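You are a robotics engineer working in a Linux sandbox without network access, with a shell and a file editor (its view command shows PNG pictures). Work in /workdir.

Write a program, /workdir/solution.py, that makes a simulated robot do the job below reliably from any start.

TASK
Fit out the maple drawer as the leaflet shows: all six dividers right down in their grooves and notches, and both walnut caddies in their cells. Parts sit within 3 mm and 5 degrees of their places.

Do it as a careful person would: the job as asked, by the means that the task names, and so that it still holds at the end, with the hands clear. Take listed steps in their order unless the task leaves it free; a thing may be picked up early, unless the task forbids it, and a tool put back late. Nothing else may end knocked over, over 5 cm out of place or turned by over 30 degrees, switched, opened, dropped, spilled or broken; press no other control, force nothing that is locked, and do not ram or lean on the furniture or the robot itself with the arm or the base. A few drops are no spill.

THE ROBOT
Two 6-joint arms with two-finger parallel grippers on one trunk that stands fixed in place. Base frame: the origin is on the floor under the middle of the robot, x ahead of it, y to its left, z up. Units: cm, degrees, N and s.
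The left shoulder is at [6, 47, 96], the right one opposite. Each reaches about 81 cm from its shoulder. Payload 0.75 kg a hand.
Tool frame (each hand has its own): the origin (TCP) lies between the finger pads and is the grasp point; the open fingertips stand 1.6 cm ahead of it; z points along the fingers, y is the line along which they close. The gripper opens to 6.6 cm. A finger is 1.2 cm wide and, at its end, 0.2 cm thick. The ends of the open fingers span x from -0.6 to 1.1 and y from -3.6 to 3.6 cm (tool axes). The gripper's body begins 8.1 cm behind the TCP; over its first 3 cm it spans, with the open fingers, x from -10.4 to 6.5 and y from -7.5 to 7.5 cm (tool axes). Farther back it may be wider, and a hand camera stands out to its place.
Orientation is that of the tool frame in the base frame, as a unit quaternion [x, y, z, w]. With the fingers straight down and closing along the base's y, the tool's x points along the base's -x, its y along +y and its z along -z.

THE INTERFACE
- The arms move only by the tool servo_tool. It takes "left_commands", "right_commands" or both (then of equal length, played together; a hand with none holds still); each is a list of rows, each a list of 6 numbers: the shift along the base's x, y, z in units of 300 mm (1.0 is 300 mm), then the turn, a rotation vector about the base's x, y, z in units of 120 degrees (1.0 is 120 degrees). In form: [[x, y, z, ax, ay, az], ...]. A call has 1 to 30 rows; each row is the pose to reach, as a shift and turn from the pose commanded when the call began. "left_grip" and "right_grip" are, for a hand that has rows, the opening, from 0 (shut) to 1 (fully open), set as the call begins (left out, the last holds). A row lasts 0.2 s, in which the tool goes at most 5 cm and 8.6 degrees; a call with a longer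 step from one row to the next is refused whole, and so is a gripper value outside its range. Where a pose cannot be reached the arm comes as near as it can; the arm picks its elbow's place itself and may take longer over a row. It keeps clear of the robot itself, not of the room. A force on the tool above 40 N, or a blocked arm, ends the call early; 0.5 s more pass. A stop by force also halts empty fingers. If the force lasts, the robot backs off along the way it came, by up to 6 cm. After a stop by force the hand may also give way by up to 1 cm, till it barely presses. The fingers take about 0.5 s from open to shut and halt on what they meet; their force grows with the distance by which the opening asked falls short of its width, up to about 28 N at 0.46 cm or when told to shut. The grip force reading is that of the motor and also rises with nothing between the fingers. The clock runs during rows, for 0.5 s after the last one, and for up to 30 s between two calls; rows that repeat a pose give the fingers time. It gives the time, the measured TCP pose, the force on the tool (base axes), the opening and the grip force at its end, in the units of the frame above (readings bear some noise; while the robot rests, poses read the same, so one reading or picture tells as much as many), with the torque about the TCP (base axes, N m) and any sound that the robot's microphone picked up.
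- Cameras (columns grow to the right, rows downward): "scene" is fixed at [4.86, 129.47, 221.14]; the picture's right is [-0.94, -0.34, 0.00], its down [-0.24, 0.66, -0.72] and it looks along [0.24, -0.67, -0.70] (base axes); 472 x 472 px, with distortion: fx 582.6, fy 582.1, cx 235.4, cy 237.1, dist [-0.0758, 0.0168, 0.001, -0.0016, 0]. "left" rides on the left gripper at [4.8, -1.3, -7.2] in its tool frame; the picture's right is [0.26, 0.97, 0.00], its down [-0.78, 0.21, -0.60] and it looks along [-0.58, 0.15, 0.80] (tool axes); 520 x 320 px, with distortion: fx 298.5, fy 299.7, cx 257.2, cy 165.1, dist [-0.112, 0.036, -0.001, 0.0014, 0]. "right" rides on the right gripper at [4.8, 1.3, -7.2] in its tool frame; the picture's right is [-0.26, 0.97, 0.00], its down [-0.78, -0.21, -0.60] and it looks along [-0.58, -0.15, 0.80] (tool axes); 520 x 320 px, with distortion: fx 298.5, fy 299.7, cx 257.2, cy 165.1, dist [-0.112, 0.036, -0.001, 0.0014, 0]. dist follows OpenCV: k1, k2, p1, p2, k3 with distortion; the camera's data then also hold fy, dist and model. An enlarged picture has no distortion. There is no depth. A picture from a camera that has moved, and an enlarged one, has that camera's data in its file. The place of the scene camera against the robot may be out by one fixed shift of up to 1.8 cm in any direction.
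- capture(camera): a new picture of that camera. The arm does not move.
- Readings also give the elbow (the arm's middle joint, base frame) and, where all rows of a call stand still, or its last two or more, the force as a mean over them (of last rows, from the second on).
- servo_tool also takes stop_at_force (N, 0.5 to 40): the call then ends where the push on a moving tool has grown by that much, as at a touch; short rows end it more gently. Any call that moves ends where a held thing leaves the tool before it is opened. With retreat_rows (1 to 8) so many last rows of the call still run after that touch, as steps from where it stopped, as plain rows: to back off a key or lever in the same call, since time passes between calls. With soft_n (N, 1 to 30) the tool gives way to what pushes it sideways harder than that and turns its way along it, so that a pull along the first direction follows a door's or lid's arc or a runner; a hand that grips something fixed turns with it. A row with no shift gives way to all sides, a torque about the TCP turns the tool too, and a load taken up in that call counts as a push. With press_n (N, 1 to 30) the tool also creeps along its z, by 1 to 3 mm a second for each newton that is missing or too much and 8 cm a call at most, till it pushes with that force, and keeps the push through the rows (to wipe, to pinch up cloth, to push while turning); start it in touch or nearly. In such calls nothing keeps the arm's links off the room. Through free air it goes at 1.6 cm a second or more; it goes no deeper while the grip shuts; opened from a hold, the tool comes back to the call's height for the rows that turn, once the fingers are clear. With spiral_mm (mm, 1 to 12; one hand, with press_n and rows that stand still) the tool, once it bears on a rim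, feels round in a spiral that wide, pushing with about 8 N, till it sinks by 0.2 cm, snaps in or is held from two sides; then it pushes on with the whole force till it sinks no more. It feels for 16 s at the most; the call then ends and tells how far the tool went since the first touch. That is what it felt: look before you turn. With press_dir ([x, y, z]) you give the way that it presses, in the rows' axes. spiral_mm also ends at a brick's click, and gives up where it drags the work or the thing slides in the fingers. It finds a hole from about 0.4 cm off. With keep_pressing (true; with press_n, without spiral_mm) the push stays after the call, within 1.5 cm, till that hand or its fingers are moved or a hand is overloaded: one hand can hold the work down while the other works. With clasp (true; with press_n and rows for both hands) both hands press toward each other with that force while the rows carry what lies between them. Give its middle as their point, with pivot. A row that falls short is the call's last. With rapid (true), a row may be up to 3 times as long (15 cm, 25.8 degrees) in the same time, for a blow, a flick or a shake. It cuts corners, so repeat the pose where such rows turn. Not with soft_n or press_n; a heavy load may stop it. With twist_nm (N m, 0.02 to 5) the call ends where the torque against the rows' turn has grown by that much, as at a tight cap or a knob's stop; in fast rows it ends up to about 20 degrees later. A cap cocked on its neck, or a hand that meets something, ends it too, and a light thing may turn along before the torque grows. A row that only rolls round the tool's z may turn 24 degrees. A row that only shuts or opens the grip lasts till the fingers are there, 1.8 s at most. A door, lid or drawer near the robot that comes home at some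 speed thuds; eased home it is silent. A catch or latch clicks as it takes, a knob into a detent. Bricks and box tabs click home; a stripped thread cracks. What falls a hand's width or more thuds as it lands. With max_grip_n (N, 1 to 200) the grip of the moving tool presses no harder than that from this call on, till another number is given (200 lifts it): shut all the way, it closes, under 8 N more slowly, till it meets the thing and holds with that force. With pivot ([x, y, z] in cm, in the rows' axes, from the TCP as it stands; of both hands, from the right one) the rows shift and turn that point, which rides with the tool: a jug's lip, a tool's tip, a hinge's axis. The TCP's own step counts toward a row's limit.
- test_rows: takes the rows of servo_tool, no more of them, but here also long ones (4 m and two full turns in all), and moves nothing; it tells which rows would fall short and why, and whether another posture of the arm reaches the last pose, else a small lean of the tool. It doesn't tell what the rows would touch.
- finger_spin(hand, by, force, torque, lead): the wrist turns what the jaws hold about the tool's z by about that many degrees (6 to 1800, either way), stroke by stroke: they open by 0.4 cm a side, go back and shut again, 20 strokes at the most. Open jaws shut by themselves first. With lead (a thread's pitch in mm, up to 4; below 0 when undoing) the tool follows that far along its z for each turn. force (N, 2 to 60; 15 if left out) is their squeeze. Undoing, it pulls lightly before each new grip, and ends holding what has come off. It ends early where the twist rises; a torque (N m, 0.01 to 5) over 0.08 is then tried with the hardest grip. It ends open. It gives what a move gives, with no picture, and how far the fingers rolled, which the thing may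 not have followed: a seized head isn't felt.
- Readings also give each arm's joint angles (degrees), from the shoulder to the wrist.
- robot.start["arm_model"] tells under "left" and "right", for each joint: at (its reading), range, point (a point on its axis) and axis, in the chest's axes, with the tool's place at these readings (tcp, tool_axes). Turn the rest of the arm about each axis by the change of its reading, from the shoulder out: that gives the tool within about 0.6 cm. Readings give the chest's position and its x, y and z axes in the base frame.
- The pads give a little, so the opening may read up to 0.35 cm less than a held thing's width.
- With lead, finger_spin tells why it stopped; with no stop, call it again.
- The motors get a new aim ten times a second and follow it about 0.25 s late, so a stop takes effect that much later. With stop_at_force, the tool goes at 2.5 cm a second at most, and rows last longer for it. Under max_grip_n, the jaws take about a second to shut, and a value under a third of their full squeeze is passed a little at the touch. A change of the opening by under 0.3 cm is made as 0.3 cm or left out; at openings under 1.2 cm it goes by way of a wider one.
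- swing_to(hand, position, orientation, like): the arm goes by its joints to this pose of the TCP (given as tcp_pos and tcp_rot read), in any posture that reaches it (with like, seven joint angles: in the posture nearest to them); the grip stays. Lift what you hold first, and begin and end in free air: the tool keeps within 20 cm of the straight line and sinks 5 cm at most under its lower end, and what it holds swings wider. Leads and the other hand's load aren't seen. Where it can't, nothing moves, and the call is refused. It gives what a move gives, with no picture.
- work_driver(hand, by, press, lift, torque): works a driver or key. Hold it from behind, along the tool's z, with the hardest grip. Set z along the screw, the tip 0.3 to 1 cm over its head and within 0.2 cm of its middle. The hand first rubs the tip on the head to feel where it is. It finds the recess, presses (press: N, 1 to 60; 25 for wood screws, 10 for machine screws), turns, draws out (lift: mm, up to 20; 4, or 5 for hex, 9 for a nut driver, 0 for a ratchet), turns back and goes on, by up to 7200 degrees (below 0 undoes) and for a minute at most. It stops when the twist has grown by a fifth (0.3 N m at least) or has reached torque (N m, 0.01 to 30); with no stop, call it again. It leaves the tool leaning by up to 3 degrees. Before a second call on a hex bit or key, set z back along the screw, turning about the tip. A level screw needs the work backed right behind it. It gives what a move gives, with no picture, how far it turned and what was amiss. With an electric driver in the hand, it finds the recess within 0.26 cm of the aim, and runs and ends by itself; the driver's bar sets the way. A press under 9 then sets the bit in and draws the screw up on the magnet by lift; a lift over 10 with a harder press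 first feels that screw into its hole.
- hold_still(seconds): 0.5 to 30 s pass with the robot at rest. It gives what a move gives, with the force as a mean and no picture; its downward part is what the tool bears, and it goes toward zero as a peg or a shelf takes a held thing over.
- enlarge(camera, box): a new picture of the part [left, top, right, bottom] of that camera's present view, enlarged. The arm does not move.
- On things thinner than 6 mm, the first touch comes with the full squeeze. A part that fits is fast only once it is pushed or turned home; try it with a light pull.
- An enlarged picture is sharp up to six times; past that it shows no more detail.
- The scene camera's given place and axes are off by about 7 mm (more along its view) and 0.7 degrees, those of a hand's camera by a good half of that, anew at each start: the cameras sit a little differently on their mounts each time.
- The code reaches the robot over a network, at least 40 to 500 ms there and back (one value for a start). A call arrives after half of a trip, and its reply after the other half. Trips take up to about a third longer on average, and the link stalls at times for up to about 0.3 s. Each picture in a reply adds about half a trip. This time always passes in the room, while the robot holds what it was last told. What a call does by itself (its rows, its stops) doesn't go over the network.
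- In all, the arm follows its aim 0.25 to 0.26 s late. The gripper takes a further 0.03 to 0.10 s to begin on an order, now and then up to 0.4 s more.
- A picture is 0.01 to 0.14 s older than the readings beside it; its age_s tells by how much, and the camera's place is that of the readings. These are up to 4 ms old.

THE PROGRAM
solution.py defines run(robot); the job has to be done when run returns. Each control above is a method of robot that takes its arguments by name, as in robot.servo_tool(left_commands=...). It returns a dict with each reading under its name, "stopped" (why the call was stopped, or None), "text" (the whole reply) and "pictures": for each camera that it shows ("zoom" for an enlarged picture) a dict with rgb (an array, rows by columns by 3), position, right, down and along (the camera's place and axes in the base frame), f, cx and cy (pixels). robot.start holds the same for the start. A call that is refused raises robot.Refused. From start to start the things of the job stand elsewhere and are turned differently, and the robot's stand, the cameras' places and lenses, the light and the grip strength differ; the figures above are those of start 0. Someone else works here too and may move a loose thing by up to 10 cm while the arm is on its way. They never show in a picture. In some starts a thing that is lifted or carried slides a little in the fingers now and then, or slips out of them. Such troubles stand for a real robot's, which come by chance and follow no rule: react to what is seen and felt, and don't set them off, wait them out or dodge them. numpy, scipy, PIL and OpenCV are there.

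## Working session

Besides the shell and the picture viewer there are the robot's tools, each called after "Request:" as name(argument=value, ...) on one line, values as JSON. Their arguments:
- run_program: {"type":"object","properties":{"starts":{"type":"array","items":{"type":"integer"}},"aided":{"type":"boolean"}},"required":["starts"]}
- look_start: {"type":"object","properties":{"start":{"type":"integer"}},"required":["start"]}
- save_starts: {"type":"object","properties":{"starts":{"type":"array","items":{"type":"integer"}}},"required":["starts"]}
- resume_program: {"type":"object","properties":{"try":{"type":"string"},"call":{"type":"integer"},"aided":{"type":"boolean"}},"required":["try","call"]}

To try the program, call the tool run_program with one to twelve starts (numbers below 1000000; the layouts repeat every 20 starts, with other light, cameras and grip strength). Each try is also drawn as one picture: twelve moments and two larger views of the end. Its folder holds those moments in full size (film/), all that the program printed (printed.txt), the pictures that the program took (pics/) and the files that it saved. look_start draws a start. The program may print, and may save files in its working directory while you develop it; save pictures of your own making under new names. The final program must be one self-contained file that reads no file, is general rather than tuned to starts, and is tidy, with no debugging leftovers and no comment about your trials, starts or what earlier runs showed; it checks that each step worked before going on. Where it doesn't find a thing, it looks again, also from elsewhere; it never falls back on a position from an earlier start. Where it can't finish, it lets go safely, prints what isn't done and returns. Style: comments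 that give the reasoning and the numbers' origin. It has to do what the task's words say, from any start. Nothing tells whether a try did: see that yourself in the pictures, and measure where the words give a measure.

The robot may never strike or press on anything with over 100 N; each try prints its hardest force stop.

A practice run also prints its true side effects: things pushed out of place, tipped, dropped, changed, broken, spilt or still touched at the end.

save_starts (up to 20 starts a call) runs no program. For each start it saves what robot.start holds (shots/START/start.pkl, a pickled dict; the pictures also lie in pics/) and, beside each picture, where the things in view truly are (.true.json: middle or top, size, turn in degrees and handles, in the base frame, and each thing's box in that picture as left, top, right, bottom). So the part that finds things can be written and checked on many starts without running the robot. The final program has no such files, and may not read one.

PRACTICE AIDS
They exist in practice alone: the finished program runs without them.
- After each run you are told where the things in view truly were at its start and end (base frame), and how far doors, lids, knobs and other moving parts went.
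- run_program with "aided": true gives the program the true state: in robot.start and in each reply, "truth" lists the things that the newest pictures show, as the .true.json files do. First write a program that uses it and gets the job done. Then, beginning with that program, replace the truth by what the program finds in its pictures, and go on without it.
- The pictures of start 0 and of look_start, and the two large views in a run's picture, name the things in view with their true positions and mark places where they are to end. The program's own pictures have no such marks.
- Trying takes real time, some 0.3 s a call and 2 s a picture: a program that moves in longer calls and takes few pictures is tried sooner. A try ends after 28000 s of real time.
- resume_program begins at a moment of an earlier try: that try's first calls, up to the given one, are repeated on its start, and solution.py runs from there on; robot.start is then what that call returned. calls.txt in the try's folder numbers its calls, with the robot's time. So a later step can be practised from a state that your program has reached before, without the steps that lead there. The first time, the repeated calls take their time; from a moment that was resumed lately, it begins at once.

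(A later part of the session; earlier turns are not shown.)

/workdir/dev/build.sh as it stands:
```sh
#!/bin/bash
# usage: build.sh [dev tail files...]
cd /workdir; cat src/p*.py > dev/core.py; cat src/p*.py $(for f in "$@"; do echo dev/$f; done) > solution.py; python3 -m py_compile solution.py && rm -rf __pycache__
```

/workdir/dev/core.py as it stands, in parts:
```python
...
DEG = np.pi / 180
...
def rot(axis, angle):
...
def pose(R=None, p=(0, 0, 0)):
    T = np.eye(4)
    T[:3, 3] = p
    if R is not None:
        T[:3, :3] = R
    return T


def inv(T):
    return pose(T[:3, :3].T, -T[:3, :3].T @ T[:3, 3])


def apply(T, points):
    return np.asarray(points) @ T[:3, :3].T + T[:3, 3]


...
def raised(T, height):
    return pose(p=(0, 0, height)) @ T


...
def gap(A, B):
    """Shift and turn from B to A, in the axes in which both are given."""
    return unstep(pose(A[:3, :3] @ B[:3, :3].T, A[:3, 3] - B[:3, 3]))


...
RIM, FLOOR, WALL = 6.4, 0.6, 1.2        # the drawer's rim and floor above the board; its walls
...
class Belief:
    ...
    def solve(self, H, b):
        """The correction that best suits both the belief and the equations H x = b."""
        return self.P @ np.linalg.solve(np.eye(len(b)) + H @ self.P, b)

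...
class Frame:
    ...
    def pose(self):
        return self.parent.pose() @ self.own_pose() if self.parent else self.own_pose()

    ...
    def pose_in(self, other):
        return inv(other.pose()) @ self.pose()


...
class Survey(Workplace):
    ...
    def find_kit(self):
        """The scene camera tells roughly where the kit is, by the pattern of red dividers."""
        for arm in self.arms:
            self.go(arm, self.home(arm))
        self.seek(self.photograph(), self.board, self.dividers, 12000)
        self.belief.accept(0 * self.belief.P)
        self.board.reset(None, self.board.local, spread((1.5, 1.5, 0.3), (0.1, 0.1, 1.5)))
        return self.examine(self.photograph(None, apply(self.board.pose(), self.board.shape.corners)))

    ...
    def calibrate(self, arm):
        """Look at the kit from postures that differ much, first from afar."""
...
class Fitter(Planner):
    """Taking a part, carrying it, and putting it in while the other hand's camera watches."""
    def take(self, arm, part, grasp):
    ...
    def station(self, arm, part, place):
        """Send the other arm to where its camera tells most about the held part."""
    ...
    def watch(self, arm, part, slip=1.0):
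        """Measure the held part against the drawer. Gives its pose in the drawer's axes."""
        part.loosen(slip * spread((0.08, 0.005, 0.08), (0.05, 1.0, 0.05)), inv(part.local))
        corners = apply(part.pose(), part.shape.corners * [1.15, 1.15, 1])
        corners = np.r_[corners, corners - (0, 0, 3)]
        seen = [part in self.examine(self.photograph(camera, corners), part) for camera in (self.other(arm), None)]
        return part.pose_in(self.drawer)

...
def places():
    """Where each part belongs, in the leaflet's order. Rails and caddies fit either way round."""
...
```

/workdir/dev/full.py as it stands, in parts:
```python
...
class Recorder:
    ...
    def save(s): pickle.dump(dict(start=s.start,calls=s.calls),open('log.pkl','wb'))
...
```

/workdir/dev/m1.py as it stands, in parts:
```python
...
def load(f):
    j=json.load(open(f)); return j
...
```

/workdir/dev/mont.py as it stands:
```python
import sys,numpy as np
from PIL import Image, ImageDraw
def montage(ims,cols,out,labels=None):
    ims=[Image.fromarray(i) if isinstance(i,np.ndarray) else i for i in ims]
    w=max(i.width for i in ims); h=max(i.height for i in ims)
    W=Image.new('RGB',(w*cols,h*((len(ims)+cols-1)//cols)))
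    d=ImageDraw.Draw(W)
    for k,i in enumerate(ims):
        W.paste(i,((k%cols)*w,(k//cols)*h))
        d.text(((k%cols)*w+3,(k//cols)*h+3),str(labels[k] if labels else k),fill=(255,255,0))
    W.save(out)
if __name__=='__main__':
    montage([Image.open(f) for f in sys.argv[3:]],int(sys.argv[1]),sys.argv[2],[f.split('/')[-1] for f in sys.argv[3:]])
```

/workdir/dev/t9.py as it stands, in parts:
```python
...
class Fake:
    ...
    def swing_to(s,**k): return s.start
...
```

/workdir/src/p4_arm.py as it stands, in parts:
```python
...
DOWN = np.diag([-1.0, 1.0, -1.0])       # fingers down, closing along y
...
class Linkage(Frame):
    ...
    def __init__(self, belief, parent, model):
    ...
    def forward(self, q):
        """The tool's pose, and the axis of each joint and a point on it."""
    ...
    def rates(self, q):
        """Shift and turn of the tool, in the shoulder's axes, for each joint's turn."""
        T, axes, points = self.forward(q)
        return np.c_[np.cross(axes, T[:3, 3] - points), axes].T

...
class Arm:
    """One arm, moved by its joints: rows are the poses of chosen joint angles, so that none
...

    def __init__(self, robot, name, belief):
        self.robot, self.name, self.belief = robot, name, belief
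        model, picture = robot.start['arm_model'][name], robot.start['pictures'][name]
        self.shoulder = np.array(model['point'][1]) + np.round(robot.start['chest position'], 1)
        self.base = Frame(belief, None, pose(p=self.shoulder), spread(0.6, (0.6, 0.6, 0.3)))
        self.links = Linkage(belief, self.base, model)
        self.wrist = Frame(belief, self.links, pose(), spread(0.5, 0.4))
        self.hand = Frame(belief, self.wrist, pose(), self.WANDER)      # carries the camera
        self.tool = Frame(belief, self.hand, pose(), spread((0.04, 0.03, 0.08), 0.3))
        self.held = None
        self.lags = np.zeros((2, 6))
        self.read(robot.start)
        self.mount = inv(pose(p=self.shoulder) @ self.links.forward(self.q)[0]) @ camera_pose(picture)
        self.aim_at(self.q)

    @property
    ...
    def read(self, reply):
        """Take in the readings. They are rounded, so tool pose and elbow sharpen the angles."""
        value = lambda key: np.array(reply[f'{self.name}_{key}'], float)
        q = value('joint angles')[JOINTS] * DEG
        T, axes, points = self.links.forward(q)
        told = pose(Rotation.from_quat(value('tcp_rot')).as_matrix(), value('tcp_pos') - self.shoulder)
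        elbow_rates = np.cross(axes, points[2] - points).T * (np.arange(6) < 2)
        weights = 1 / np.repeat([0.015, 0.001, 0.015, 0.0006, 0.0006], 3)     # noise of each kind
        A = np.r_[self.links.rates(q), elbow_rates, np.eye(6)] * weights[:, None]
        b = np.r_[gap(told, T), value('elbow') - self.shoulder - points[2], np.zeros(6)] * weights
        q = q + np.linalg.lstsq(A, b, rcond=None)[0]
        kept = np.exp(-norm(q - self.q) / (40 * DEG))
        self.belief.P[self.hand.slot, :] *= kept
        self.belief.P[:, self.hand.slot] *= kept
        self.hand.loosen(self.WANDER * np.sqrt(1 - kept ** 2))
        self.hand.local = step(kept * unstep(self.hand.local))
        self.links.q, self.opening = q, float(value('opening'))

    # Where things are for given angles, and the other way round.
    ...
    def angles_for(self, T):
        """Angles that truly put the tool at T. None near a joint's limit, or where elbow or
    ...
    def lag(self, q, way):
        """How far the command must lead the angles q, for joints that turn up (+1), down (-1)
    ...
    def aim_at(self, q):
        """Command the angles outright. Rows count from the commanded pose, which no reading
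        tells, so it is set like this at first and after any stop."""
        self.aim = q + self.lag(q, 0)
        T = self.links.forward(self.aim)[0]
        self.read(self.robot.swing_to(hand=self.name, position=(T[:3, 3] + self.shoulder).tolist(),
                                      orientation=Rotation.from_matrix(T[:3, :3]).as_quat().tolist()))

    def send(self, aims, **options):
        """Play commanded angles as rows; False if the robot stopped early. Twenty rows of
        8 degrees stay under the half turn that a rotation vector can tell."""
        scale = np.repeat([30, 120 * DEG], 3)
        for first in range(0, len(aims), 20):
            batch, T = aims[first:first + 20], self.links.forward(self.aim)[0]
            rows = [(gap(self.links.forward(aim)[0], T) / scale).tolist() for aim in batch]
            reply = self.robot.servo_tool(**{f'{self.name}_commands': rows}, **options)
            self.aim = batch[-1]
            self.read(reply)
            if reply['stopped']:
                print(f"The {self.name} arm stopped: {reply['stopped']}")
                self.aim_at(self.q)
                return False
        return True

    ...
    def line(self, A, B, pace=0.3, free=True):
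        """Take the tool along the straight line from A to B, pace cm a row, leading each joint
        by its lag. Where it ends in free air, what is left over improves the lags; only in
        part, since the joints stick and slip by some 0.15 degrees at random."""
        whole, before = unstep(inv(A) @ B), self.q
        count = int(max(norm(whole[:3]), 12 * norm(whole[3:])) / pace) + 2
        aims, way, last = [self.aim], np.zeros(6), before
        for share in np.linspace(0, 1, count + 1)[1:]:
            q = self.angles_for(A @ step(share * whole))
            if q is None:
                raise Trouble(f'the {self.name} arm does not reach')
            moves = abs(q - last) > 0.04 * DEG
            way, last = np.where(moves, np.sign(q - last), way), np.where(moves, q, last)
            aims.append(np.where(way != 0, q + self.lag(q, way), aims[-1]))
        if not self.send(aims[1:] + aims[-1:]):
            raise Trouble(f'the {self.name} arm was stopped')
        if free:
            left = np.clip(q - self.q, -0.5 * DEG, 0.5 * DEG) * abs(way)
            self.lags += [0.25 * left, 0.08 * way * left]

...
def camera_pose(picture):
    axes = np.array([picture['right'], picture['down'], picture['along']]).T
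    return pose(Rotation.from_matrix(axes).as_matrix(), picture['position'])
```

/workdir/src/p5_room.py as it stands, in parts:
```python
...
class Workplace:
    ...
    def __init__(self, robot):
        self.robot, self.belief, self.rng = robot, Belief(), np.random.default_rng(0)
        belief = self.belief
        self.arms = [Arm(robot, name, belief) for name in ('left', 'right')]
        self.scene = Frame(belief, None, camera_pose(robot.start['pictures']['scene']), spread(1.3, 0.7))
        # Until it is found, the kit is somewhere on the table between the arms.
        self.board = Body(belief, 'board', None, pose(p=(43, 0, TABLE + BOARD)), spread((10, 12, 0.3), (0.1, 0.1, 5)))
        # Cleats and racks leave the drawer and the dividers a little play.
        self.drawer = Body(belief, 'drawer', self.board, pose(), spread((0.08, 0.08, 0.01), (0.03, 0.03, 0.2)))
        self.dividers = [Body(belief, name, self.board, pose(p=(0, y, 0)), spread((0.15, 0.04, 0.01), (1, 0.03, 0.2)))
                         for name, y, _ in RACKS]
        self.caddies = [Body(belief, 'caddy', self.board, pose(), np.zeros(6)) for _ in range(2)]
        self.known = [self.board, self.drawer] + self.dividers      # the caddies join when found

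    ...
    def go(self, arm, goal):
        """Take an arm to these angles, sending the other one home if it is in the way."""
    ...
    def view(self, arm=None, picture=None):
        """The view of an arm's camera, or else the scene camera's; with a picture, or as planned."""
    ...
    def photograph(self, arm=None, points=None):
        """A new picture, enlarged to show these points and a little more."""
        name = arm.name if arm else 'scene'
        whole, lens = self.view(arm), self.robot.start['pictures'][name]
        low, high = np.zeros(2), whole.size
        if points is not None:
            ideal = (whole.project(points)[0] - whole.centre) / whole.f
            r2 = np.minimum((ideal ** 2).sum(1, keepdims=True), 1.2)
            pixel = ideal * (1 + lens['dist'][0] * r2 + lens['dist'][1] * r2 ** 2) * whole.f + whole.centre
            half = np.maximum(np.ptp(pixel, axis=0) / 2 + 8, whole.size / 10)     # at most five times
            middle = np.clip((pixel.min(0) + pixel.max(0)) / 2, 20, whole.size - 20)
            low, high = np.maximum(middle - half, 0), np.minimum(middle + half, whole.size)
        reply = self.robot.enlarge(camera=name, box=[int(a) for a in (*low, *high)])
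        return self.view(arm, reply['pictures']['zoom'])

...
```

```bash
cd /workdir/runs/009_start4; cut -c1-170 printed.txt | sed -n '16,200p'; ls pics | wc -l
```

```text
  look 15 call 46 right f273 blur 1 dra:0.86/55 two!:0.67/6 fou:0.61/15 cro:0.84/28 cro:0.87/25 0.1s
  look 16 call 49 right f273 blur 1 dra:0.84/71 two!:0.81/4 fou:0.83/34 cro:0.84/42 cro:0.78/12 0.1s
two-notch divider cost 0.9 left [1.14 0.   3.9 ] [6.1 0.  0.6]
  look 17 call 52 left f273 blur 1 two:0.84/107 fou:0.84/74 0.1s
   opening 0.54 [ 1.63  0.42 -0.48 -0.23 -0.17 -0.14]
  look 18 call 61 right f384 blur 1 dra:0.86/12 two:0.83/138 fou!:0.60/4 cro:0.86/24 0.2s
  look 19 call 62 scene f2347 blur 2 dra!:0.79/6 two:0.83/99 fou!:0.86/3 cro!:0.87/3 0.1s
   high     [  2.5  -1.7 -31.4] [  2.7  -1.2 -43.1] -> [ -0.2  -2.2 -32.9] [ -0.   -2.5 -44.3] lean -15.0 [1.4  0.01 3.78]
  look 20 call 65 right f400 blur 0 dra:0.75/18 two:0.83/127 fou!:0.63/6 cro:0.71/16 0.2s
  look 21 call 66 scene f2408 blur 1 dra!:0.87/6 two:0.80/98 fou!:0.85/6 cro!:0.86/1 0.1s
   hover    [-2.7  1.  -3.7] [ -2.4   0.3 -16.7] -> [-2.6  0.6 -1.9] [ -2.3   0.1 -15.6] lean -14.9 [1.38 0.01 3.93]
  look 22 call 68 right f409 blur 0 dra:0.68/17 two:0.83/127 fou:0.81/8 cro:0.87/12 0.1s
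  look 23 call 69 scene f2347 blur 1 dra:0.82/15 two:0.79/96 fou:0.86/17 cro:0.86/14 cro!:0.60/1 0.1s
   engaged  [-1.4 -0.4  5.1] [-1.2 -0.9 -5.9] -> [-0.8 -0.4  4.7] [-0.7 -0.8 -6.2] lean -14.9 [1.37 0.01 3.89]
  look 24 call 71 right f408 blur 0 dra:0.59/12 two:0.82/125 fou!:0.50/8 cro!:0.46/12 0.4s
  look 25 call 72 scene f2388 blur 1 dra:0.82/9 two:0.73/96 fou:0.83/10 cro!:0.83/1 0.1s
   pushed   [0.7 1.3 3.8] [ 1.   2.9 -8.9] -> [-0.3  0.4  3.4] [-0.1  3.1 -7.6] lean -15.2 [1.49 0.01 3.93]
  look 26 call 74 right f412 blur 0 dra!:0.36/20 two:0.81/126 fou!:0.43/10 cro!:0.10/11 0.3s
  look 27 call 75 scene f2388 blur 1 dra:0.86/9 two:0.78/93 fou:0.83/12 cro!:0.85/4 0.1s
   level    [-0.2  1.7  5.1] [-0.2  5.1  2.6] -> [-0.7  0.5  5.9] [-0.7  5.5  3.2] lean -15.1 [1.53 0.02 4.  ]
  look 28 call 77 right f422 blur 0 dra!:0.25/24 two:0.80/127 fou!:0.36/15 cro!:0.01/10 0.3s
  look 29 call 78 scene f2388 blur 1 dra:0.84/12 two:0.81/92 fou:0.79/14 cro!:0.86/4 0.1s
   entered  [-1.1 -0.3 14. ] [-1.1  1.3 13.1] -> [-3.6 -0.9 24.5] [-2.7  1.2  1.4] lean -11.0 [1.44 0.03 4.04]
  look 30 call 81 right f399 blur 0 dra!:0.42/12 two:0.84/127 fou!:0.09/8 cro!:0.10/15 0.3s
  look 31 call 82 scene f2388 blur 1 dra:0.79/8 two:0.76/96 fou!:0.85/5 cro!:0.74/3 0.1s
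   hover    [-1.   1.2 -4.5] [ -0.8  -0.3 -16.5] -> [-2.   0.8 -0.9] [ -1.5  -0.9 -19.3] lean -9.8 [1.44 0.03 4.11]
  look 32 call 84 right f408 blur 0 dra!:0.40/18 two:0.83/126 fou!:0.27/10 cro!:0.20/13 0.3s
  look 33 call 85 scene f2388 blur 1 dra:0.70/9 two:0.77/90 fou!:0.87/7 cro!:0.87/3 0.1s
   engaged  [-0.7  0.8  5.3] [-0.5  2.1 -5.7] -> [-0.7  0.6  4.6] [-0.6  2.  -4.6] lean -10.1 [1.46 0.04 4.12]
  look 34 call 87 right f408 blur 0 dra!:0.17/10 two:0.83/126 fou!:0.15/8 cro!:0.05/11 0.3s
  look 35 call 88 scene f2367 blur 1 dra:0.75/8 two:0.76/91 fou:0.87/9 cro!:0.87/3 0.1s
   pushed   [2.9 1.6 4.2] [ 3.1  3.2 -6.9] -> [3.6 1.  2.5] [ 3.7  2.9 -5.6] lean -10.7 [1.44 0.05 4.08]
  look 36 call 90 right f421 blur 0 dra!:0.19/16 two:0.80/124 fou!:0.24/12 cro!:0.12/9 0.3s
  look 37 call 91 scene f2388 blur 1 dra:0.75/8 two:0.78/88 fou:0.86/10 cro!:0.85/1 0.1s
   level    [5.3 0.3 7.8] [ 5.3  0.6 10. ] -> [ 5.3 -0.2  5.8] [ 5.5 -0.1 14.5] lean -11.8 [1.51 0.06 4.17]
  look 38 call 93 right f426 blur 0 dra!:0.19/28 two:0.81/119 fou!:0.23/13 cro!:0.06/10 0.3s
  look 39 call 94 scene f2388 blur 0 dra:0.68/14 two:0.79/91 fou:0.80/13 cro!:0.87/3 0.1s
   entered  [ 1.2 -0.  17.2] [ 1.2  0.5 17.6] -> [ 2.3 -1.1  6.3] [ 3.3  0.  31.4] lean -16.3 [1.68 0.07 4.19]
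  look 40 call 97 right f398 blur 0 dra:0.57/19 two:0.84/131 fou!:0.00/2 cro!:0.07/17 0.4s
  look 41 call 98 scene f2388 blur 0 dra!:0.72/6 two:0.74/99 fou:0.84/8 cro!:0.82/3 0.1s
   hover    [-1.5  1.1 -5.8] [ -1.2  -0.1 -17.4] -> [-0.4  1.5 -8. ] [ -0.2  -0.2 -17.3] lean -16.7 [1.61 0.07 4.06]
  look 42 call 100 right f407 blur 0 dra!:0.03/15 two:0.83/125 fou!:0.13/8 cro!:0.07/12 0.3s
  look 43 call 101 scene f2388 blur 0 dra:0.71/9 two:0.77/99 fou:0.83/11 cro!:0.86/3 0.1s
   engaged  [-1.7 -0.4  5. ] [-1.5  0.1 -6.1] -> [-1.6 -0.7  5. ] [-1.4 -0.1 -6.4] lean -16.7 [1.59 0.07 4.04]
  look 44 call 103 right f410 blur 0 dra!:0.21/9 two:0.82/124 fou!:0.13/7 cro!:0.09/11 0.3s
  look 45 call 104 scene f2367 blur 0 dra:0.79/8 two:0.77/98 fou:0.83/14 cro!:0.86/3 0.1s
   pushed   [2.  0.5 5.1] [ 2.2  1.5 -6.5] -> [ 1.8 -0.2  4.9] [ 1.9  1.6 -5.3] lean -16.9 [1.63 0.08 4.07]
  look 46 call 106 right f419 blur 0 dra!:0.18/16 two:0.79/125 fou!:0.12/9 cro!:0.11/10 0.3s
  look 47 call 107 scene f2388 blur 0 dra:0.73/9 two:0.79/95 fou:0.79/16 cro!:0.85/1 0.1s
   level    [4.1 0.3 8.4] [4.1 1.  8.6] -> [4.4 0.2 5.8] [ 4.5  0.6 12.1] lean -18.0 [1.67 0.08 4.08]
  look 48 call 109 right f426 blur 0 dra!:0.22/23 two:0.78/120 fou!:0.11/12 cro!:0.00/9 0.3s
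  look 49 call 110 scene f2388 blur 0 dra:0.71/14 two:0.77/99 fou:0.79/18 cro!:0.77/3 0.1s
   entered  [ 1.8  0.6 16.3] [ 1.8  2.7 18.8] -> [3.4 0.4 5.2] [ 4.4  2.6 30.5] lean -22.2 [1.75 0.09 3.99]
  look 50 call 113 right f401 blur 0 dra:0.55/22 two:0.81/128 fou!:0.00/6 cro!:0.11/14 0.4s
  look 51 call 114 scene f2388 blur 0 dra!:0.87/6 two:0.74/101 fou:0.79/11 cro!:0.87/3 0.1s
   hover    [-1.   0.1 -3.4] [ -0.7  -0.5 -15.3] -> [-0.1  0.6 -4.9] [  0.   -0.7 -14.3] lean -22.6 [1.69 0.08 3.93]
  look 52 call 116 right f409 blur 0 dra!:0.27/17 two:0.82/126 fou!:0.10/10 cro!:0.08/12 0.3s
  look 53 call 117 scene f2388 blur 0 dra:0.78/10 two:0.76/101 fou:0.81/15 cro!:0.74/3 0.1s
   engaged  [-0.4  0.6  6.7] [-0.2  0.9 -3.9] -> [0.2 0.7 4.2] [ 0.3  0.7 -1.6] lean -23.5 [1.7  0.08 3.89]
  look 54 call 119 right f411 blur 0 dra!:0.22/8 two:0.83/123 fou!:0.13/7 cro!:0.03/11 0.3s
  look 55 call 120 scene f2388 blur 0 dra:0.75/14 two:0.73/104 fou:0.86/17 cro!:0.82/1 0.1s
   pushed   [2.8 0.1 5. ] [ 3.   0.1 -6. ] -> [2.8 0.  4. ] [ 2.9 -0.4 -5.3] lean -23.8 [1.72 0.09 3.86]
  look 56 call 122 right f419 blur 0 dra!:0.20/14 two:0.79/125 fou!:0.11/9 cro!:0.06/10 0.3s
  look 57 call 123 scene f2388 blur 0 dra:0.79/12 two:0.76/98 fou:0.87/19 cro!:0.87/1 0.1s
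   level    [ 4.3 -0.1  7.6] [ 4.3 -0.9  7.7] -> [4.9 0.2 3.2] [ 5.  -1.2 13.2] lean -25.6 [1.78 0.09 3.86]
  look 58 call 125 right f424 blur 0 dra!:0.24/22 two:0.80/114 fou!:0.11/11 cro!:0.05/10 0.3s
  look 59 call 126 scene f2388 blur 0 dra:0.77/16 two:0.76/95 fou:0.86/21 cro!:0.87/3 0.1s
   entered  [ 1.   0.3 15.4] [ 1.   1.6 16.8] -> [2.6 0.1 2. ] [ 4.   1.9 31.2] lean -30.7 [1.88 0.09 3.75]
  look 60 call 128 right f427 blur 0 dra!:0.26/24 two:0.79/121 fou!:0.11/11 cro!:0.00/9 0.3s
  look 61 call 129 scene f2408 blur 0 dra:0.66/14 two:0.78/86 fou:0.85/20 cro!:0.86/1 0.1s
   half     [ 0.1 -3.8 18. ] [ 0.1 -5.8 15.2] -> [ 2.2 -3.9  2.1] [ 3.7 -5.7 32.6] lean -36.8 [1.98 0.09 3.63]
The left arm stopped: stopped in row 3 (left hand): the force on the tool passed its limit at 54 N (the readings are from after the stop); the commanded pose is now the m
Traceback (most recent call last):
  File "solution.py", line 1328, in run
    try: main(rec)
         ~~~~^^^^^
  File "solution.py", line 1334, in main
    w.fit_in(part,goals)
    ~~~~~~~~^^^^^^^^^^^^
  File "solution.py", line 1281, in fit_in
    (self.insert if final else self.set_down)(arm, part, place)
    ~~~~~~~~~~~~~~~~~~~~~~~~~~~~~~~~~~~~~~~~~^^^^^^^^^^^^^^^^^^
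  File "solution.py", line 1247, in insert
    arm.line(tool(3.6, 0, 0), tool(6.0, 0, 0), 0.4, free=False)
    ~~~~~~~~^^^^^^^^^^^^^^^^^^^^^^^^^^^^^^^^^^^^^^^^^^^^^^^^^^^
  File "solution.py", line 743, in line
    raise Trouble(f'the {self.name} arm was stopped')
<run_path>.Trouble: the left arm was stopped
130
```

View /workdir/runs/009_start4/film.png

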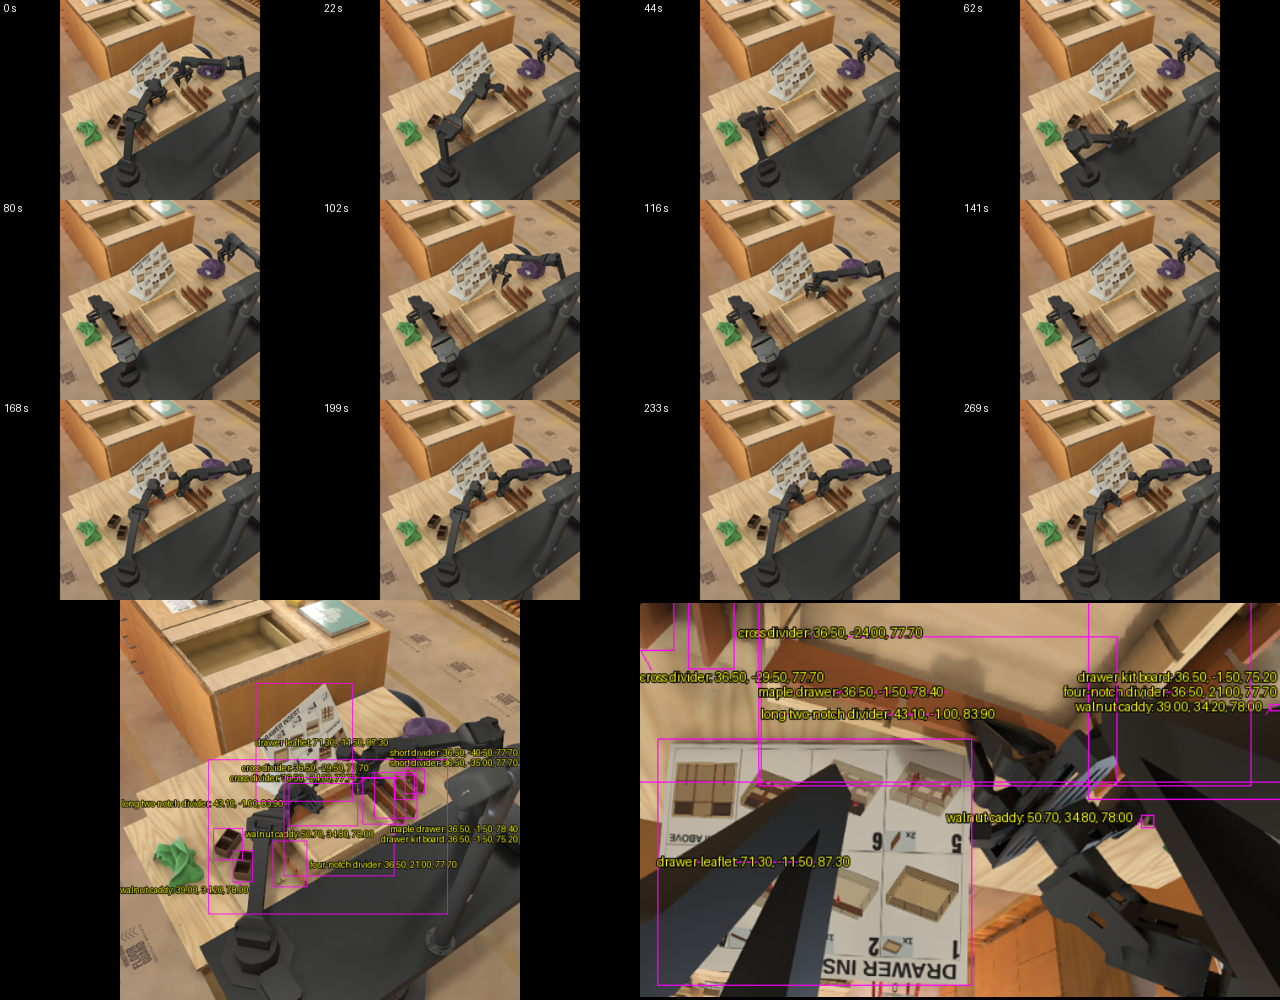

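```bash
cd /workdir; python3 dev/mont.py 2 pics/m.png runs/009_start4/v0{18,19,28,29}.jpg
```

```text
(no output)
```

View /workdir/pics/m.png

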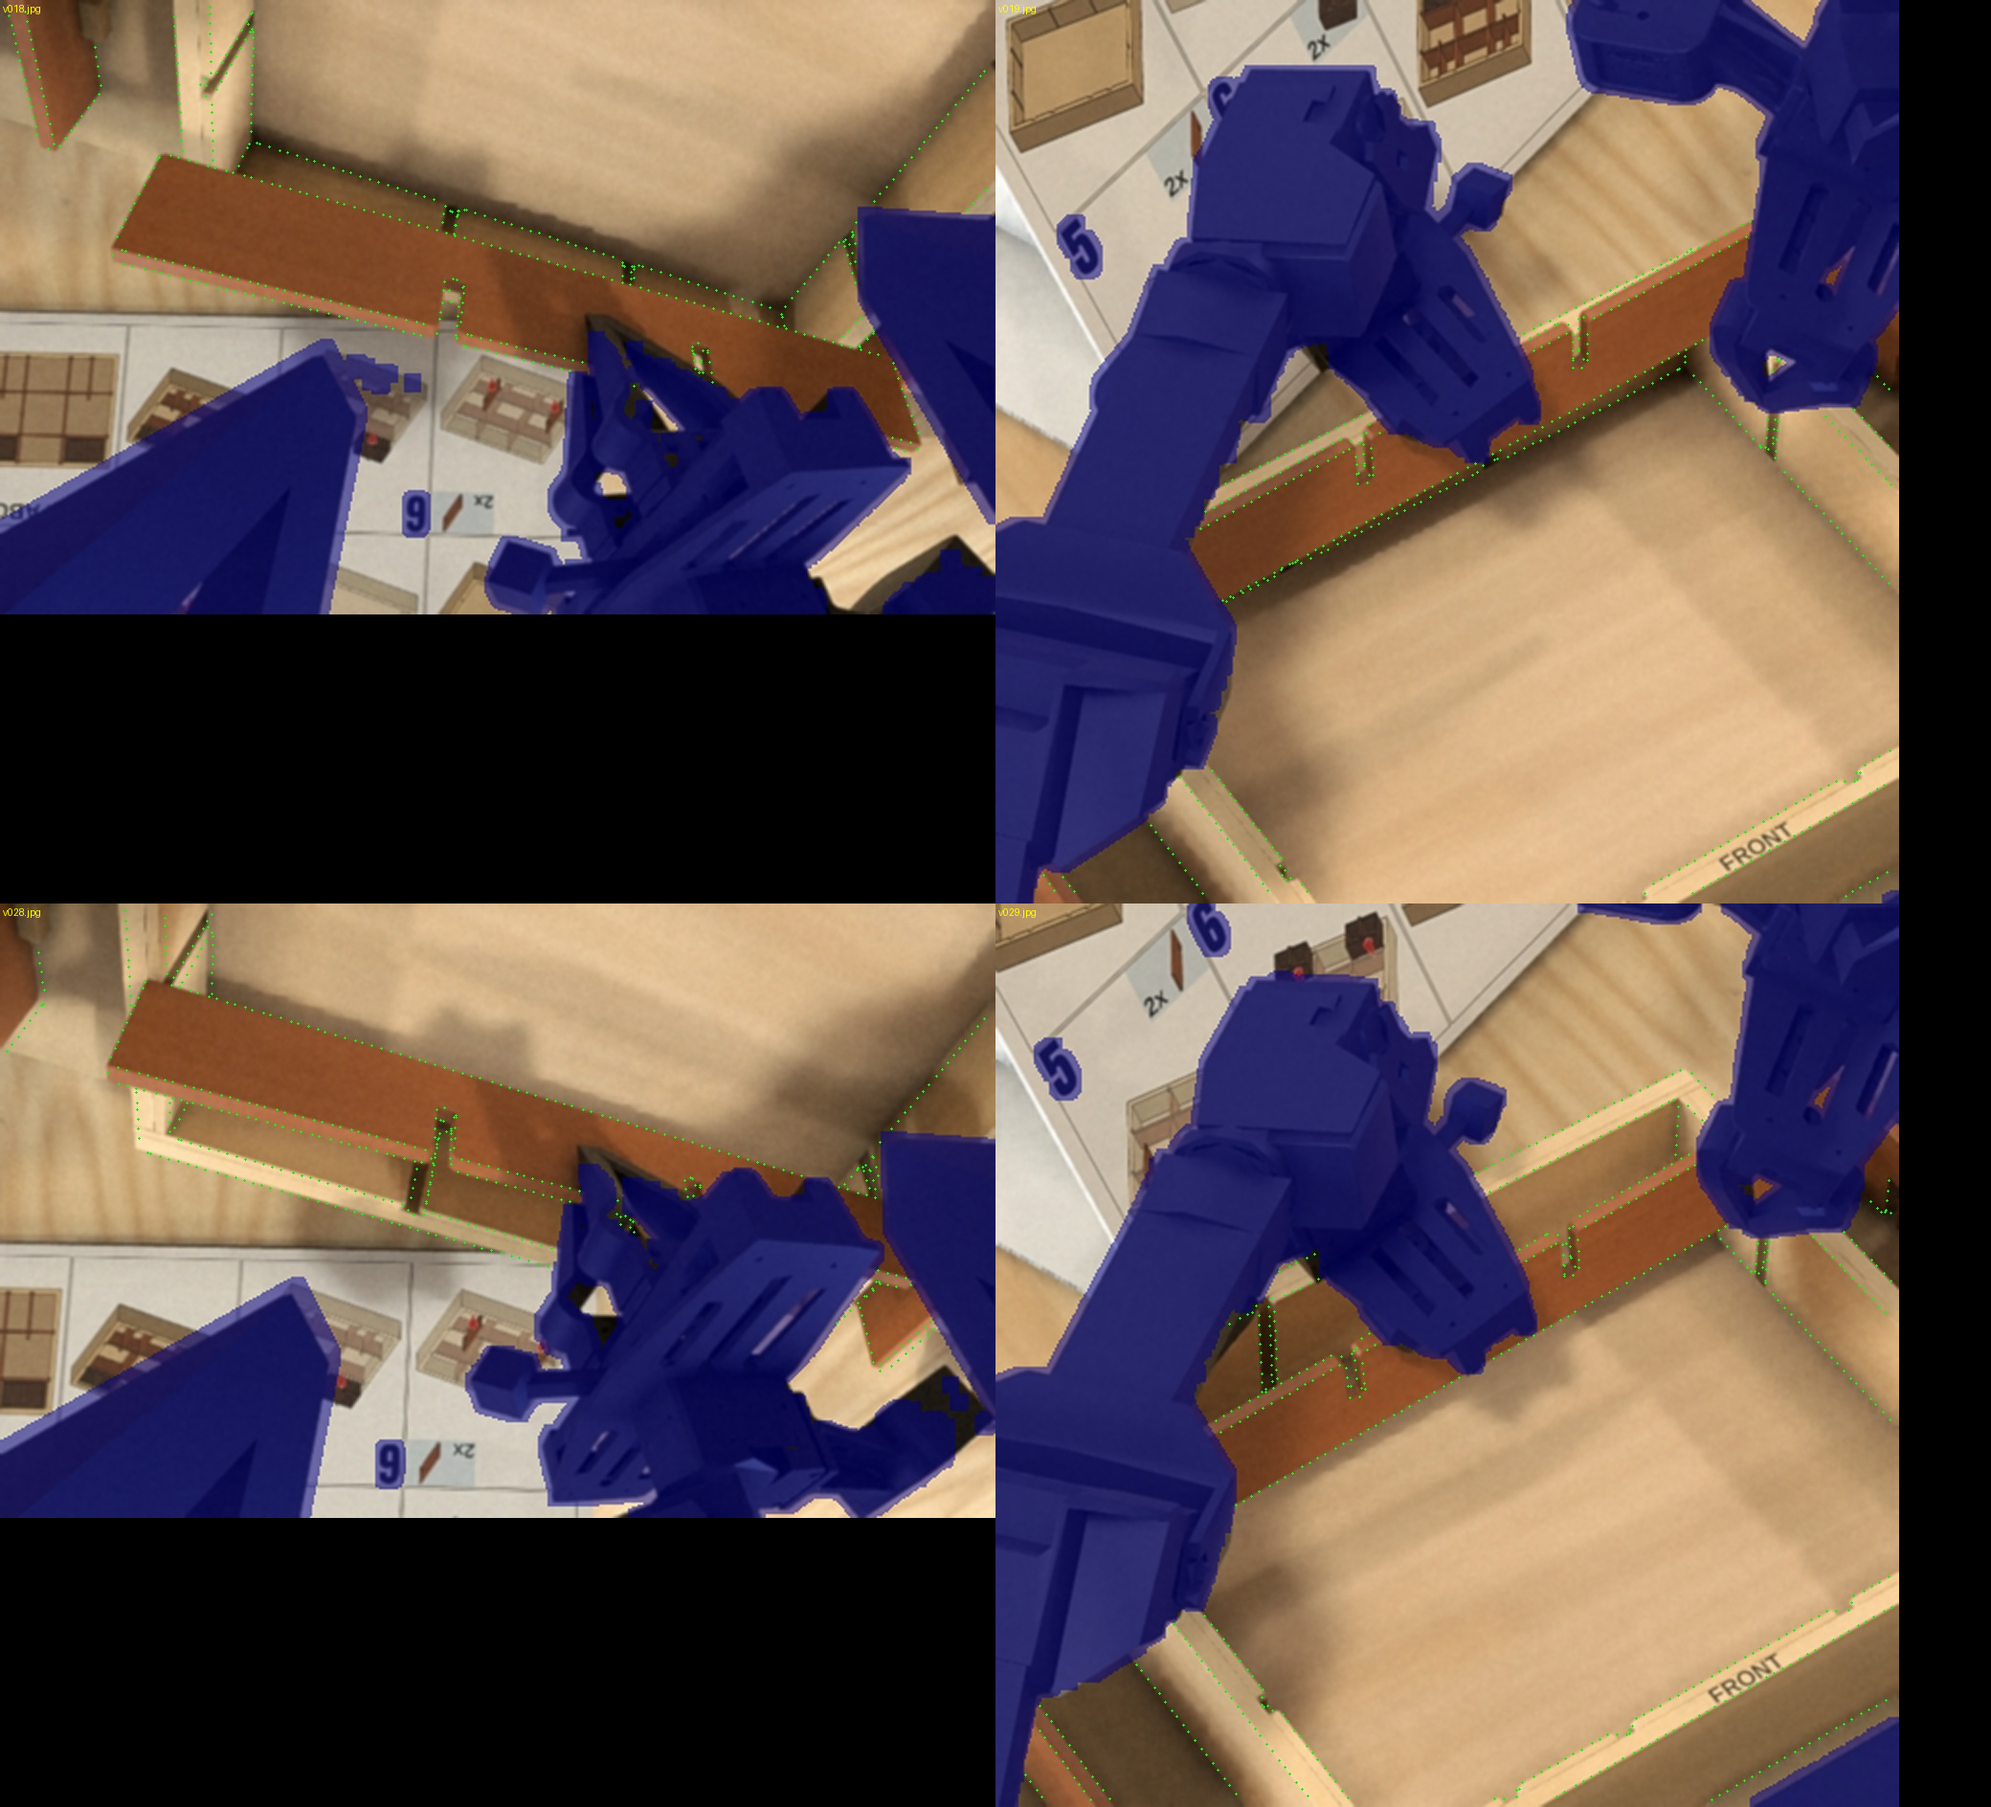

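```bash
cd /workdir/dev; cat > t16.py <<'E'
import pickle,numpy as np,sys
L=pickle.load(open(sys.argv[1]+'/log.pkl','rb'))
for i,(n,kw,r) in enumerate(L['calls']):
    if not int(sys.argv[2])<=i+1<=int(sys.argv[3]): continue
    tr=[(t['centre'],t['yaw'],t['tilt'],t['foot_top_z']) for t in r.get('truth',[]) if sys.argv[4] in t['name']]
    print(i+1,n[:5],r.get('time_s'),r.get('left_joint angles'),r.get('left_force'),r.get('right_joint angles'),r.get('right_tcp_pos'),tr, r['pictures'].get('zoom',{}).get('position'))
print(L['calls'][60][2].keys()); print(L['calls'][60][2]['text'][:600]); print(L['calls'][62][2].keys())
E
python3 t16.py ../runs/009_start4 57 90 two-notch | cut -c1-260
```

```text
57 servo 155.8 [29.1, 27.9, 0.0, 102.0, 7.9, 63.8, 24.5] [1.2, -1.0, -1.5] [1.4, -19.8, 0.0, 105.9, -2.1, 92.5, 1.9] [31.87, -47.1, 108.33] [([36.4, 26.4, 79.8], 0.0, 0, [77.3, 82.4])] None
58 servo 158.7 [29.1, 20.8, 0.0, 99.1, 7.3, 74.1, 25.8] [-0.3, -0.6, -1.8] [1.4, -19.8, 0.0, 105.9, -2.1, 92.5, 1.9] [31.86, -47.11, 108.32] [([36.2, 26.5, 86.4], 0.0, 0, [83.8, 89.0])] None
59 servo 163.4 [48.4, 46.0, 0.0, 52.1, 11.0, 70.1, 135.7] [-4.7, 4.4, -0.6] [1.4, -19.9, 0.0, 105.9, -2.1, 92.5, 1.9] [31.85, -47.12, 108.31] [([42.8, -1.3, 87.9], 90.0, 2, [84.9, 91.0])] None
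60 servo 167.8 [48.4, 46.0, 0.0, 51.9, 11.0, 70.1, 135.7] [-3.5, 4.0, -1.1] [67.3, 14.4, 0.0, 77.3, -16.0, 76.7, 33.9] [29.19, -5.45, 103.92] [([42.8, -1.4, 88.0], 90.0, 2, [84.9, 91.1])] None
61 enlar None None None None None [([42.8, -1.4, 88.0], 90.0, 2, [84.9, 91.1])] [ 22.48  -7.75 109.09]
62 enlar None None None None None [([42.8, -1.4, 88.0], 90.0, 2, [84.9, 91.1])] [-51.63  63.83 220.89]
63 servo 171.2 [48.5, 46.3, 0.0, 53.0, 11.3, 69.5, 135.7] [-0.5, 1.1, 0.0] [67.3, 14.4, 0.0, 77.1, -16.0, 76.7, 33.9] [29.18, -5.38, 103.95] [([42.5, -1.3, 87.1], 90.0, 2, [84.1, 90.1])] None
64 servo 173.8 [48.5, 47.6, 0.0, 54.6, 12.1, 66.3, 134.8] [1.9, -1.0, 0.6] [67.4, 14.4, 0.0, 77.1, -16.0, 76.7, 33.9] [29.18, -5.34, 103.97] [([42.5, -1.6, 85.1], 90.0, 3, [81.9, 88.3])] None
65 enlar None None None None None [([42.5, -1.6, 85.1], 90.0, 3, [81.9, 88.3])] [ 22.46  -7.68 109.11]
66 enlar None None None None None [([42.5, -1.6, 85.1], 90.0, 3, [81.9, 88.2])] [-51.63  63.83 220.89]
67 servo 177.5 [48.5, 48.3, 0.0, 54.7, 11.7, 65.7, 134.8] [1.0, 0.2, 0.4] [67.4, 14.5, 0.0, 77.0, -16.0, 76.6, 33.9] [29.18, -5.31, 104.01] [([42.6, -1.5, 84.3], 90.0, 2, [81.3, 87.3])] None
68 enlar None None None None None [([42.6, -1.5, 84.3], 90.0, 2, [81.2, 87.3])] [ 22.46  -7.64 109.12]
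69 enlar None None None None None [([42.6, -1.5, 84.2], 90.0, 2, [81.2, 87.3])] [-51.63  63.83 220.89]
70 servo 180.7 [48.5, 47.3, 0.0, 56.4, 12.1, 64.9, 134.1] [5.1, -6.9, -0.9] [67.4, 14.5, 0.0, 76.9, -16.0, 76.6, 33.9] [29.17, -5.27, 104.03] [([42.4, -1.3, 84.4], 89.0, 2, [81.3, 87.6])] None
71 enlar None None None None None [([42.4, -1.3, 84.4], 89.0, 2, [81.3, 87.6])] [ 22.44  -7.6  109.15]
72 enlar None None None None None [([42.4, -1.3, 84.4], 89.0, 2, [81.3, 87.6])] [-51.63  63.83 220.89]
73 servo 184.3 [49.1, 48.5, 0.0, 55.0, 10.7, 66.1, 135.2] [-2.8, 3.7, 0.1] [67.4, 14.5, 0.0, 76.9, -16.1, 76.6, 34.0] [29.18, -5.24, 104.03] [([42.2, -1.4, 83.8], 89.0, 1, [81.1, 86.6])] None
74 enlar None None None None None [([42.2, -1.4, 83.8], 89.0, 1, [81.1, 86.6])] [ 22.44  -7.58 109.16]
75 enlar None None None None None [([42.2, -1.4, 83.8], 89.0, 1, [81.1, 86.6])] [-51.63  63.83 220.89]
76 servo 188.2 [49.1, 49.6, 0.0, 54.5, 10.3, 65.5, 135.8] [-0.2, 1.1, 0.3] [67.5, 14.6, 0.0, 76.8, -16.1, 76.6, 34.0] [29.17, -5.21, 104.04] [([42.5, -1.5, 83.0], 90.0, 4, [79.4, 86.6])] None
77 enlar None None None None None [([42.5, -1.5, 83.0], 90.0, 4, [79.4, 86.6])] [ 22.43  -7.55 109.16]
78 enlar None None None None None [([42.5, -1.5, 83.0], 90.0, 4, [79.4, 86.6])] [-51.63  63.83 220.89]
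79 servo 194.6 [49.3, 48.4, 0.0, 47.5, 8.3, 75.3, 138.7] [-0.2, -0.2, -2.8] [67.5, 14.6, 0.0, 76.8, -16.1, 76.6, 34.0] [29.15, -5.19, 104.03] [([42.4, -1.2, 87.6], 90.0, 3, [84.4, 90.9])] None
80 servo 197.1 [49.5, 49.3, 0.0, 50.0, 8.3, 71.6, 138.4] [-0.7, 0.1, 0.7] [67.5, 14.6, 0.0, 76.8, -16.1, 76.6, 34.0] [29.15, -5.18, 104.03] [([42.4, -1.3, 85.4], 91.0, 3, [82.1, 88.7])] None
81 enlar None None None None None [([42.4, -1.3, 85.3], 91.0, 3, [82.1, 88.6])] [ 22.44  -7.54 109.14]
82 enlar None None None None None [([42.4, -1.3, 85.3], 91.0, 3, [82.0, 88.6])] [-51.63  63.83 220.89]
83 servo 201.0 [49.8, 50.8, 0.0, 48.9, 7.5, 72.4, 138.4] [1.4, -0.9, 1.4] [67.5, 14.6, 0.0, 76.7, -16.1, 76.6, 34.0] [29.14, -5.16, 104.02] [([42.3, -1.3, 84.4], 90.0, 1, [81.6, 87.2])] None
84 enlar None None None None None [([42.3, -1.3, 84.4], 90.0, 1, [81.6, 87.1])] [ 22.43  -7.52 109.14]
85 enlar None None None None None [([42.3, -1.3, 84.3], 90.0, 1, [81.6, 87.1])] [-51.63  63.83 220.89]
86 servo 204.5 [49.6, 49.2, 0.0, 51.7, 7.7, 70.8, 137.9] [5.8, -5.2, -2.1] [67.5, 14.7, 0.0, 76.7, -16.1, 76.6, 34.0] [29.14, -5.15, 104.01] [([42.2, -0.9, 84.5], 90.0, 1, [81.8, 87.2])] None
87 enlar None None None None None [([42.2, -0.9, 84.5], 90.0, 1, [81.8, 87.2])] [ 22.43  -7.51 109.13]
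88 enlar None None None None None [([42.2, -0.9, 84.5], 90.0, 1, [81.8, 87.2])] [-51.63  63.83 220.89]
89 servo 208.1 [49.9, 51.4, 0.0, 49.2, 6.3, 72.5, 139.0] [-3.9, 4.3, 1.5] [67.5, 14.7, 0.0, 76.7, -16.1, 76.6, 34.0] [29.14, -5.14, 104.01] [([42.4, -0.8, 83.4], 91.0, 3, [80.2, 86.6])] None
90 enlar None None None None None [([42.4, -0.8, 83.4], 91.0, 3, [80.2, 86.6])] [ 22.42  -7.5  109.12]
dict_keys(['stopped', 'text', '1.28 times; it has an f, cx and cy of its own', 'truth', 'pictures'])
1.28 times; it has an f, cx and cy of its own
dict_keys(['stopped', 'text', 'time_s', 'left_tcp_pos', 'left_tcp_rot', 'left_force', 'left_wrist_torque', 'left_opening', 'left_gripper_force', 'left_joint angles', 'left_elbow', 'right_tcp_pos', 'right_tcp_rot', 'right_force', 'right_wrist_torque', 'right_op
```

```bash
cd /workdir/src; python3 - <<'E'
def sub(f,a,b):
    s=open(f).read(); assert s.count(a)==1,(f,a,s.count(a)); open(f,'w').write(s.replace(a,b))
f='p4_arm.py'
sub(f,"""    def __init__(self, robot, name, belief):
        self.robot, self.name, self.belief = robot, name, belief
""","""    def __init__(self, robot, name, belief, arms):
        self.robot, self.name, self.belief, self.arms = robot, name, belief, arms
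""")
sub(f,"""camera_pose(picture)
        self.aim_at(self.q)
""","""camera_pose(picture)
        self.aim = None
""")
sub(f,"""        q = q + np.linalg.lstsq(A, b, rcond=None)[0]
        kept =""","""        self.opening = float(value('opening'))
        self.arrive(q + np.linalg.lstsq(A, b, rcond=None)[0])

    def read_camera(self, picture):
        \"\"\"A picture comes without readings, but the joints creep; its camera's place tells how far.\"\"\"
        told = pose(p=-self.shoulder) @ camera_pose(picture) @ inv(self.mount)
        self.arrive(self.q + np.linalg.solve(self.links.rates(self.q), gap(told, self.links.forward(self.q)[0])))

    def arrive(self, q):
        kept =""")
sub(f,"        self.links.q, self.opening = q, float(value('opening'))\n","        self.links.q = q\n")
sub(f,"""        self.read(self.robot.swing_to(hand=self.name, position=(T[:3, 3] + self.shoulder).tolist(),
                                      orientation=Rotation.from_matrix(T[:3, :3]).as_quat().tolist()))
""","""        reply = self.robot.swing_to(hand=self.name, position=(T[:3, 3] + self.shoulder).tolist(),
                                    orientation=Rotation.from_matrix(T[:3, :3]).as_quat().tolist())
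        for arm in self.arms:
            arm.read(reply)
""")
sub(f,"""            self.read(reply)
            if reply""","""            for arm in self.arms:
                arm.read(reply)
            if reply""")
sub(f,"if not self.send(aims[1:] + aims[-1:]):","# Left leading, the joints would creep on.\n        if not self.send(aims[1:] + aims[-1:] * 2 + [q + self.lag(q, 0)]):")
f='p5_room.py'
sub(f,"""        self.arms = [Arm(robot, name, belief) for name in ('left', 'right')]
""","""        self.arms = []
        self.arms += [Arm(robot, name, belief, self.arms) for name in ('left', 'right')]
        for arm in self.arms:
            arm.aim_at(arm.q)
""")
sub(f,"""        reply = self.robot.enlarge(camera=name, box=[int(a) for a in (*low, *high)])
        return self.view(arm, reply['pictures']['zoom'])""","""        picture = self.robot.enlarge(camera=name, box=[int(a) for a in (*low, *high)])['pictures']['zoom']
        if arm:
            arm.read_camera(picture)
        return self.view(arm, picture)""")
E
cd ../dev; python3 - <<'E'
import pickle,numpy as np
L=pickle.load(open('../runs/009_start4/log.pkl','rb'))
print({k:v for k,v in L['calls'][60][2]['pictures']['zoom'].items() if k!='rgb'})
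print(L['calls'][62][2]['text'])
import json
for s in (4,5,15): print([t['centre'] for t in json.load(open(f'../shots/{s}/pics/000_scene.true.json'))['things'] if 'caddy' in t['name']])
E
cat > e7.py <<'E'
def run(robot):
    rec=Recorder(robot)
    try: main(rec)
    finally: rec.save()
def main(robot):
    w=Fitter(robot); w.find_kit()
    for a in w.arms: w.calibrate(a)
    key=sorted(t['centre'][0] for t in robot.start['truth'] if 'caddy' in t['name'])[0]
    depth={KEYS}[key]; print('DEPTH',depth)
    arm=w.arms[0]; part=w.dividers[1]; goal=places()[1][0]
    G=pose(DOWN,(0,0,5-depth))@pose(p=(-.4,0,0))
    if arm.angles_for(w.drawer.pose()@goal@G) is None or abs(arm.angles_for(w.drawer.pose()@goal@G)[5])>2: goal=places()[1][1]
    w.take(arm,part,G); half=15.65
    def tool(depth,shift,lat,lean,side):
        corner=pose(p=(side*half,0,0))
        return w.drawer.pose()@goal@pose(p=(side*shift,lat,RIM-FLOOR-depth))@corner@pose(rot(Y,side*lean*DEG))@inv(corner)@inv(part.local)
    def show(tag,side,look=True):
        before=part.pose_in(w.drawer); P=w.watch(arm,part) if look else before
        ends=[apply(inv(goal)@Q,[(side*half,0,0),(-side*half,0,0)]) for Q in (before,P)]
        ends=[np.c_[side*e[:,0]-[half,-half],e[:,1],RIM-FLOOR-e[:,2]]*10 for e in ends]; G=inv(part.local)
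        r=[c[2] for c in robot.calls if c[0]=='servo_tool'][-1]; tr=[(t['centre'],t['foot_top_z']) for t in robot.calls[-1][2]['truth'] if 'four' in t['name']]
        print(f'@  {tag:8s}',*ends[0].round(1),'->',*ends[1].round(1),f'lean {np.arctan2(G[0,2],-G[2,2])/DEG:.1f}',(arm.aim-arm.lag(arm.q,0)-arm.q)/DEG,r['left_force'],r['left_wrist_torque'],*tr)
    w.go(arm,arm.angles_for(tool(-2.8,0,0,0,1))); w.station(arm,part,goal); show('high',1)
    for k,lat in enumerate((0,0.15,-0.15,0.22,-0.22,0.1)):
        side=(-1)**k
        arm.line(arm.tool.pose(),tool(-1.5,-.17,lat,2.5,side)); arm.line(tool(-1.5,-.17,lat,2.5,side),tool(-.5,-.17,lat,2.5,side)); show(f'hov {lat}',side)
        arm.line(tool(-.5,-.17,lat,2.5,side),tool(.6,-.17,lat,2.5,side),free=False); show('in',side)
        arm.line(arm.tool.pose(),raised(arm.tool.pose(),1.8))
    for side in (1,):
        T=tool(-.5,.3,1.2,3,side); arm.line(arm.tool.pose(),raised(T,1)); arm.line(raised(T,1),T); show('rim',side)
        for k in range(7):
            arm.line(raised(T,-.25*k),raised(T,-.25*(k+1)),free=False); show('press',side)
    print(arm.lags/DEG)
E
```

```text
{'position': array([ 22.48,  -7.75, 109.09]), 'right': array([-0.3452,  0.9378, -0.0379]), 'down': array([0.5088, 0.221 , 0.8321]), 'along': array([ 0.7886,  0.268 , -0.5534]), 'f': 383.5, 'cx': 296.9, 'cy': 230.3, 'age_s': 0.03}
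time_s: 171.2
left_tcp_pos: [42.6, 0.15, 88.33]
left_tcp_rot: [0.702, -0.699, 0.093, 0.099]
left_force: [-0.5, 1.1, 0.0]
left_wrist_torque: [-0.01, 0.0, 0.02]
left_opening: 0.54
left_gripper_force: 23.2
left_joint angles: [48.5, 46.3, 0.0, 53.0, 11.3, 69.5, 135.7]
left_elbow: [23.1, 27.71, 112.37]
right_tcp_pos: [29.18, -5.38, 103.95]
right_tcp_rot: [-0.301, 0.938, -0.008, 0.172]
right_force: [-0.2, -3.6, -1.7]
right_wrist_torque: [0.02, 0.0, 0.04]
right_opening: 6.59
right_gripper_force: 0.0
right_joint angles: [67.3, 14.4, 0.0, 77.1, -16.0, 76.7, 33.9]
right_elbow: [11.09, -34.81, 123.6]
left joints allow a turn about the tool's z of: [310.0, -40.0]
chest position: [-0.02, 0.0, 96.0]
chest axes: [[1.0, 0.0, 0.0], [0.0, 1.0, 0.0], [0.0, 0.0, 1.0]]
[[39.0, 34.2, 78.0], [50.7, 34.8, 78.0]]
[[29.6, 40.7, 78.0], [48.1, 34.7, 78.0]]
[[31.5, 42.2, 78.0], [47.7, 34.7, 78.0]]
```

```bash
cd /workdir/dev; sed -i 's/{KEYS}/{39.0:1.0,29.6:1.8,31.5:2.6}/' e7.py; ./build.sh rec.py e7.py
```

```text
(no output)
```

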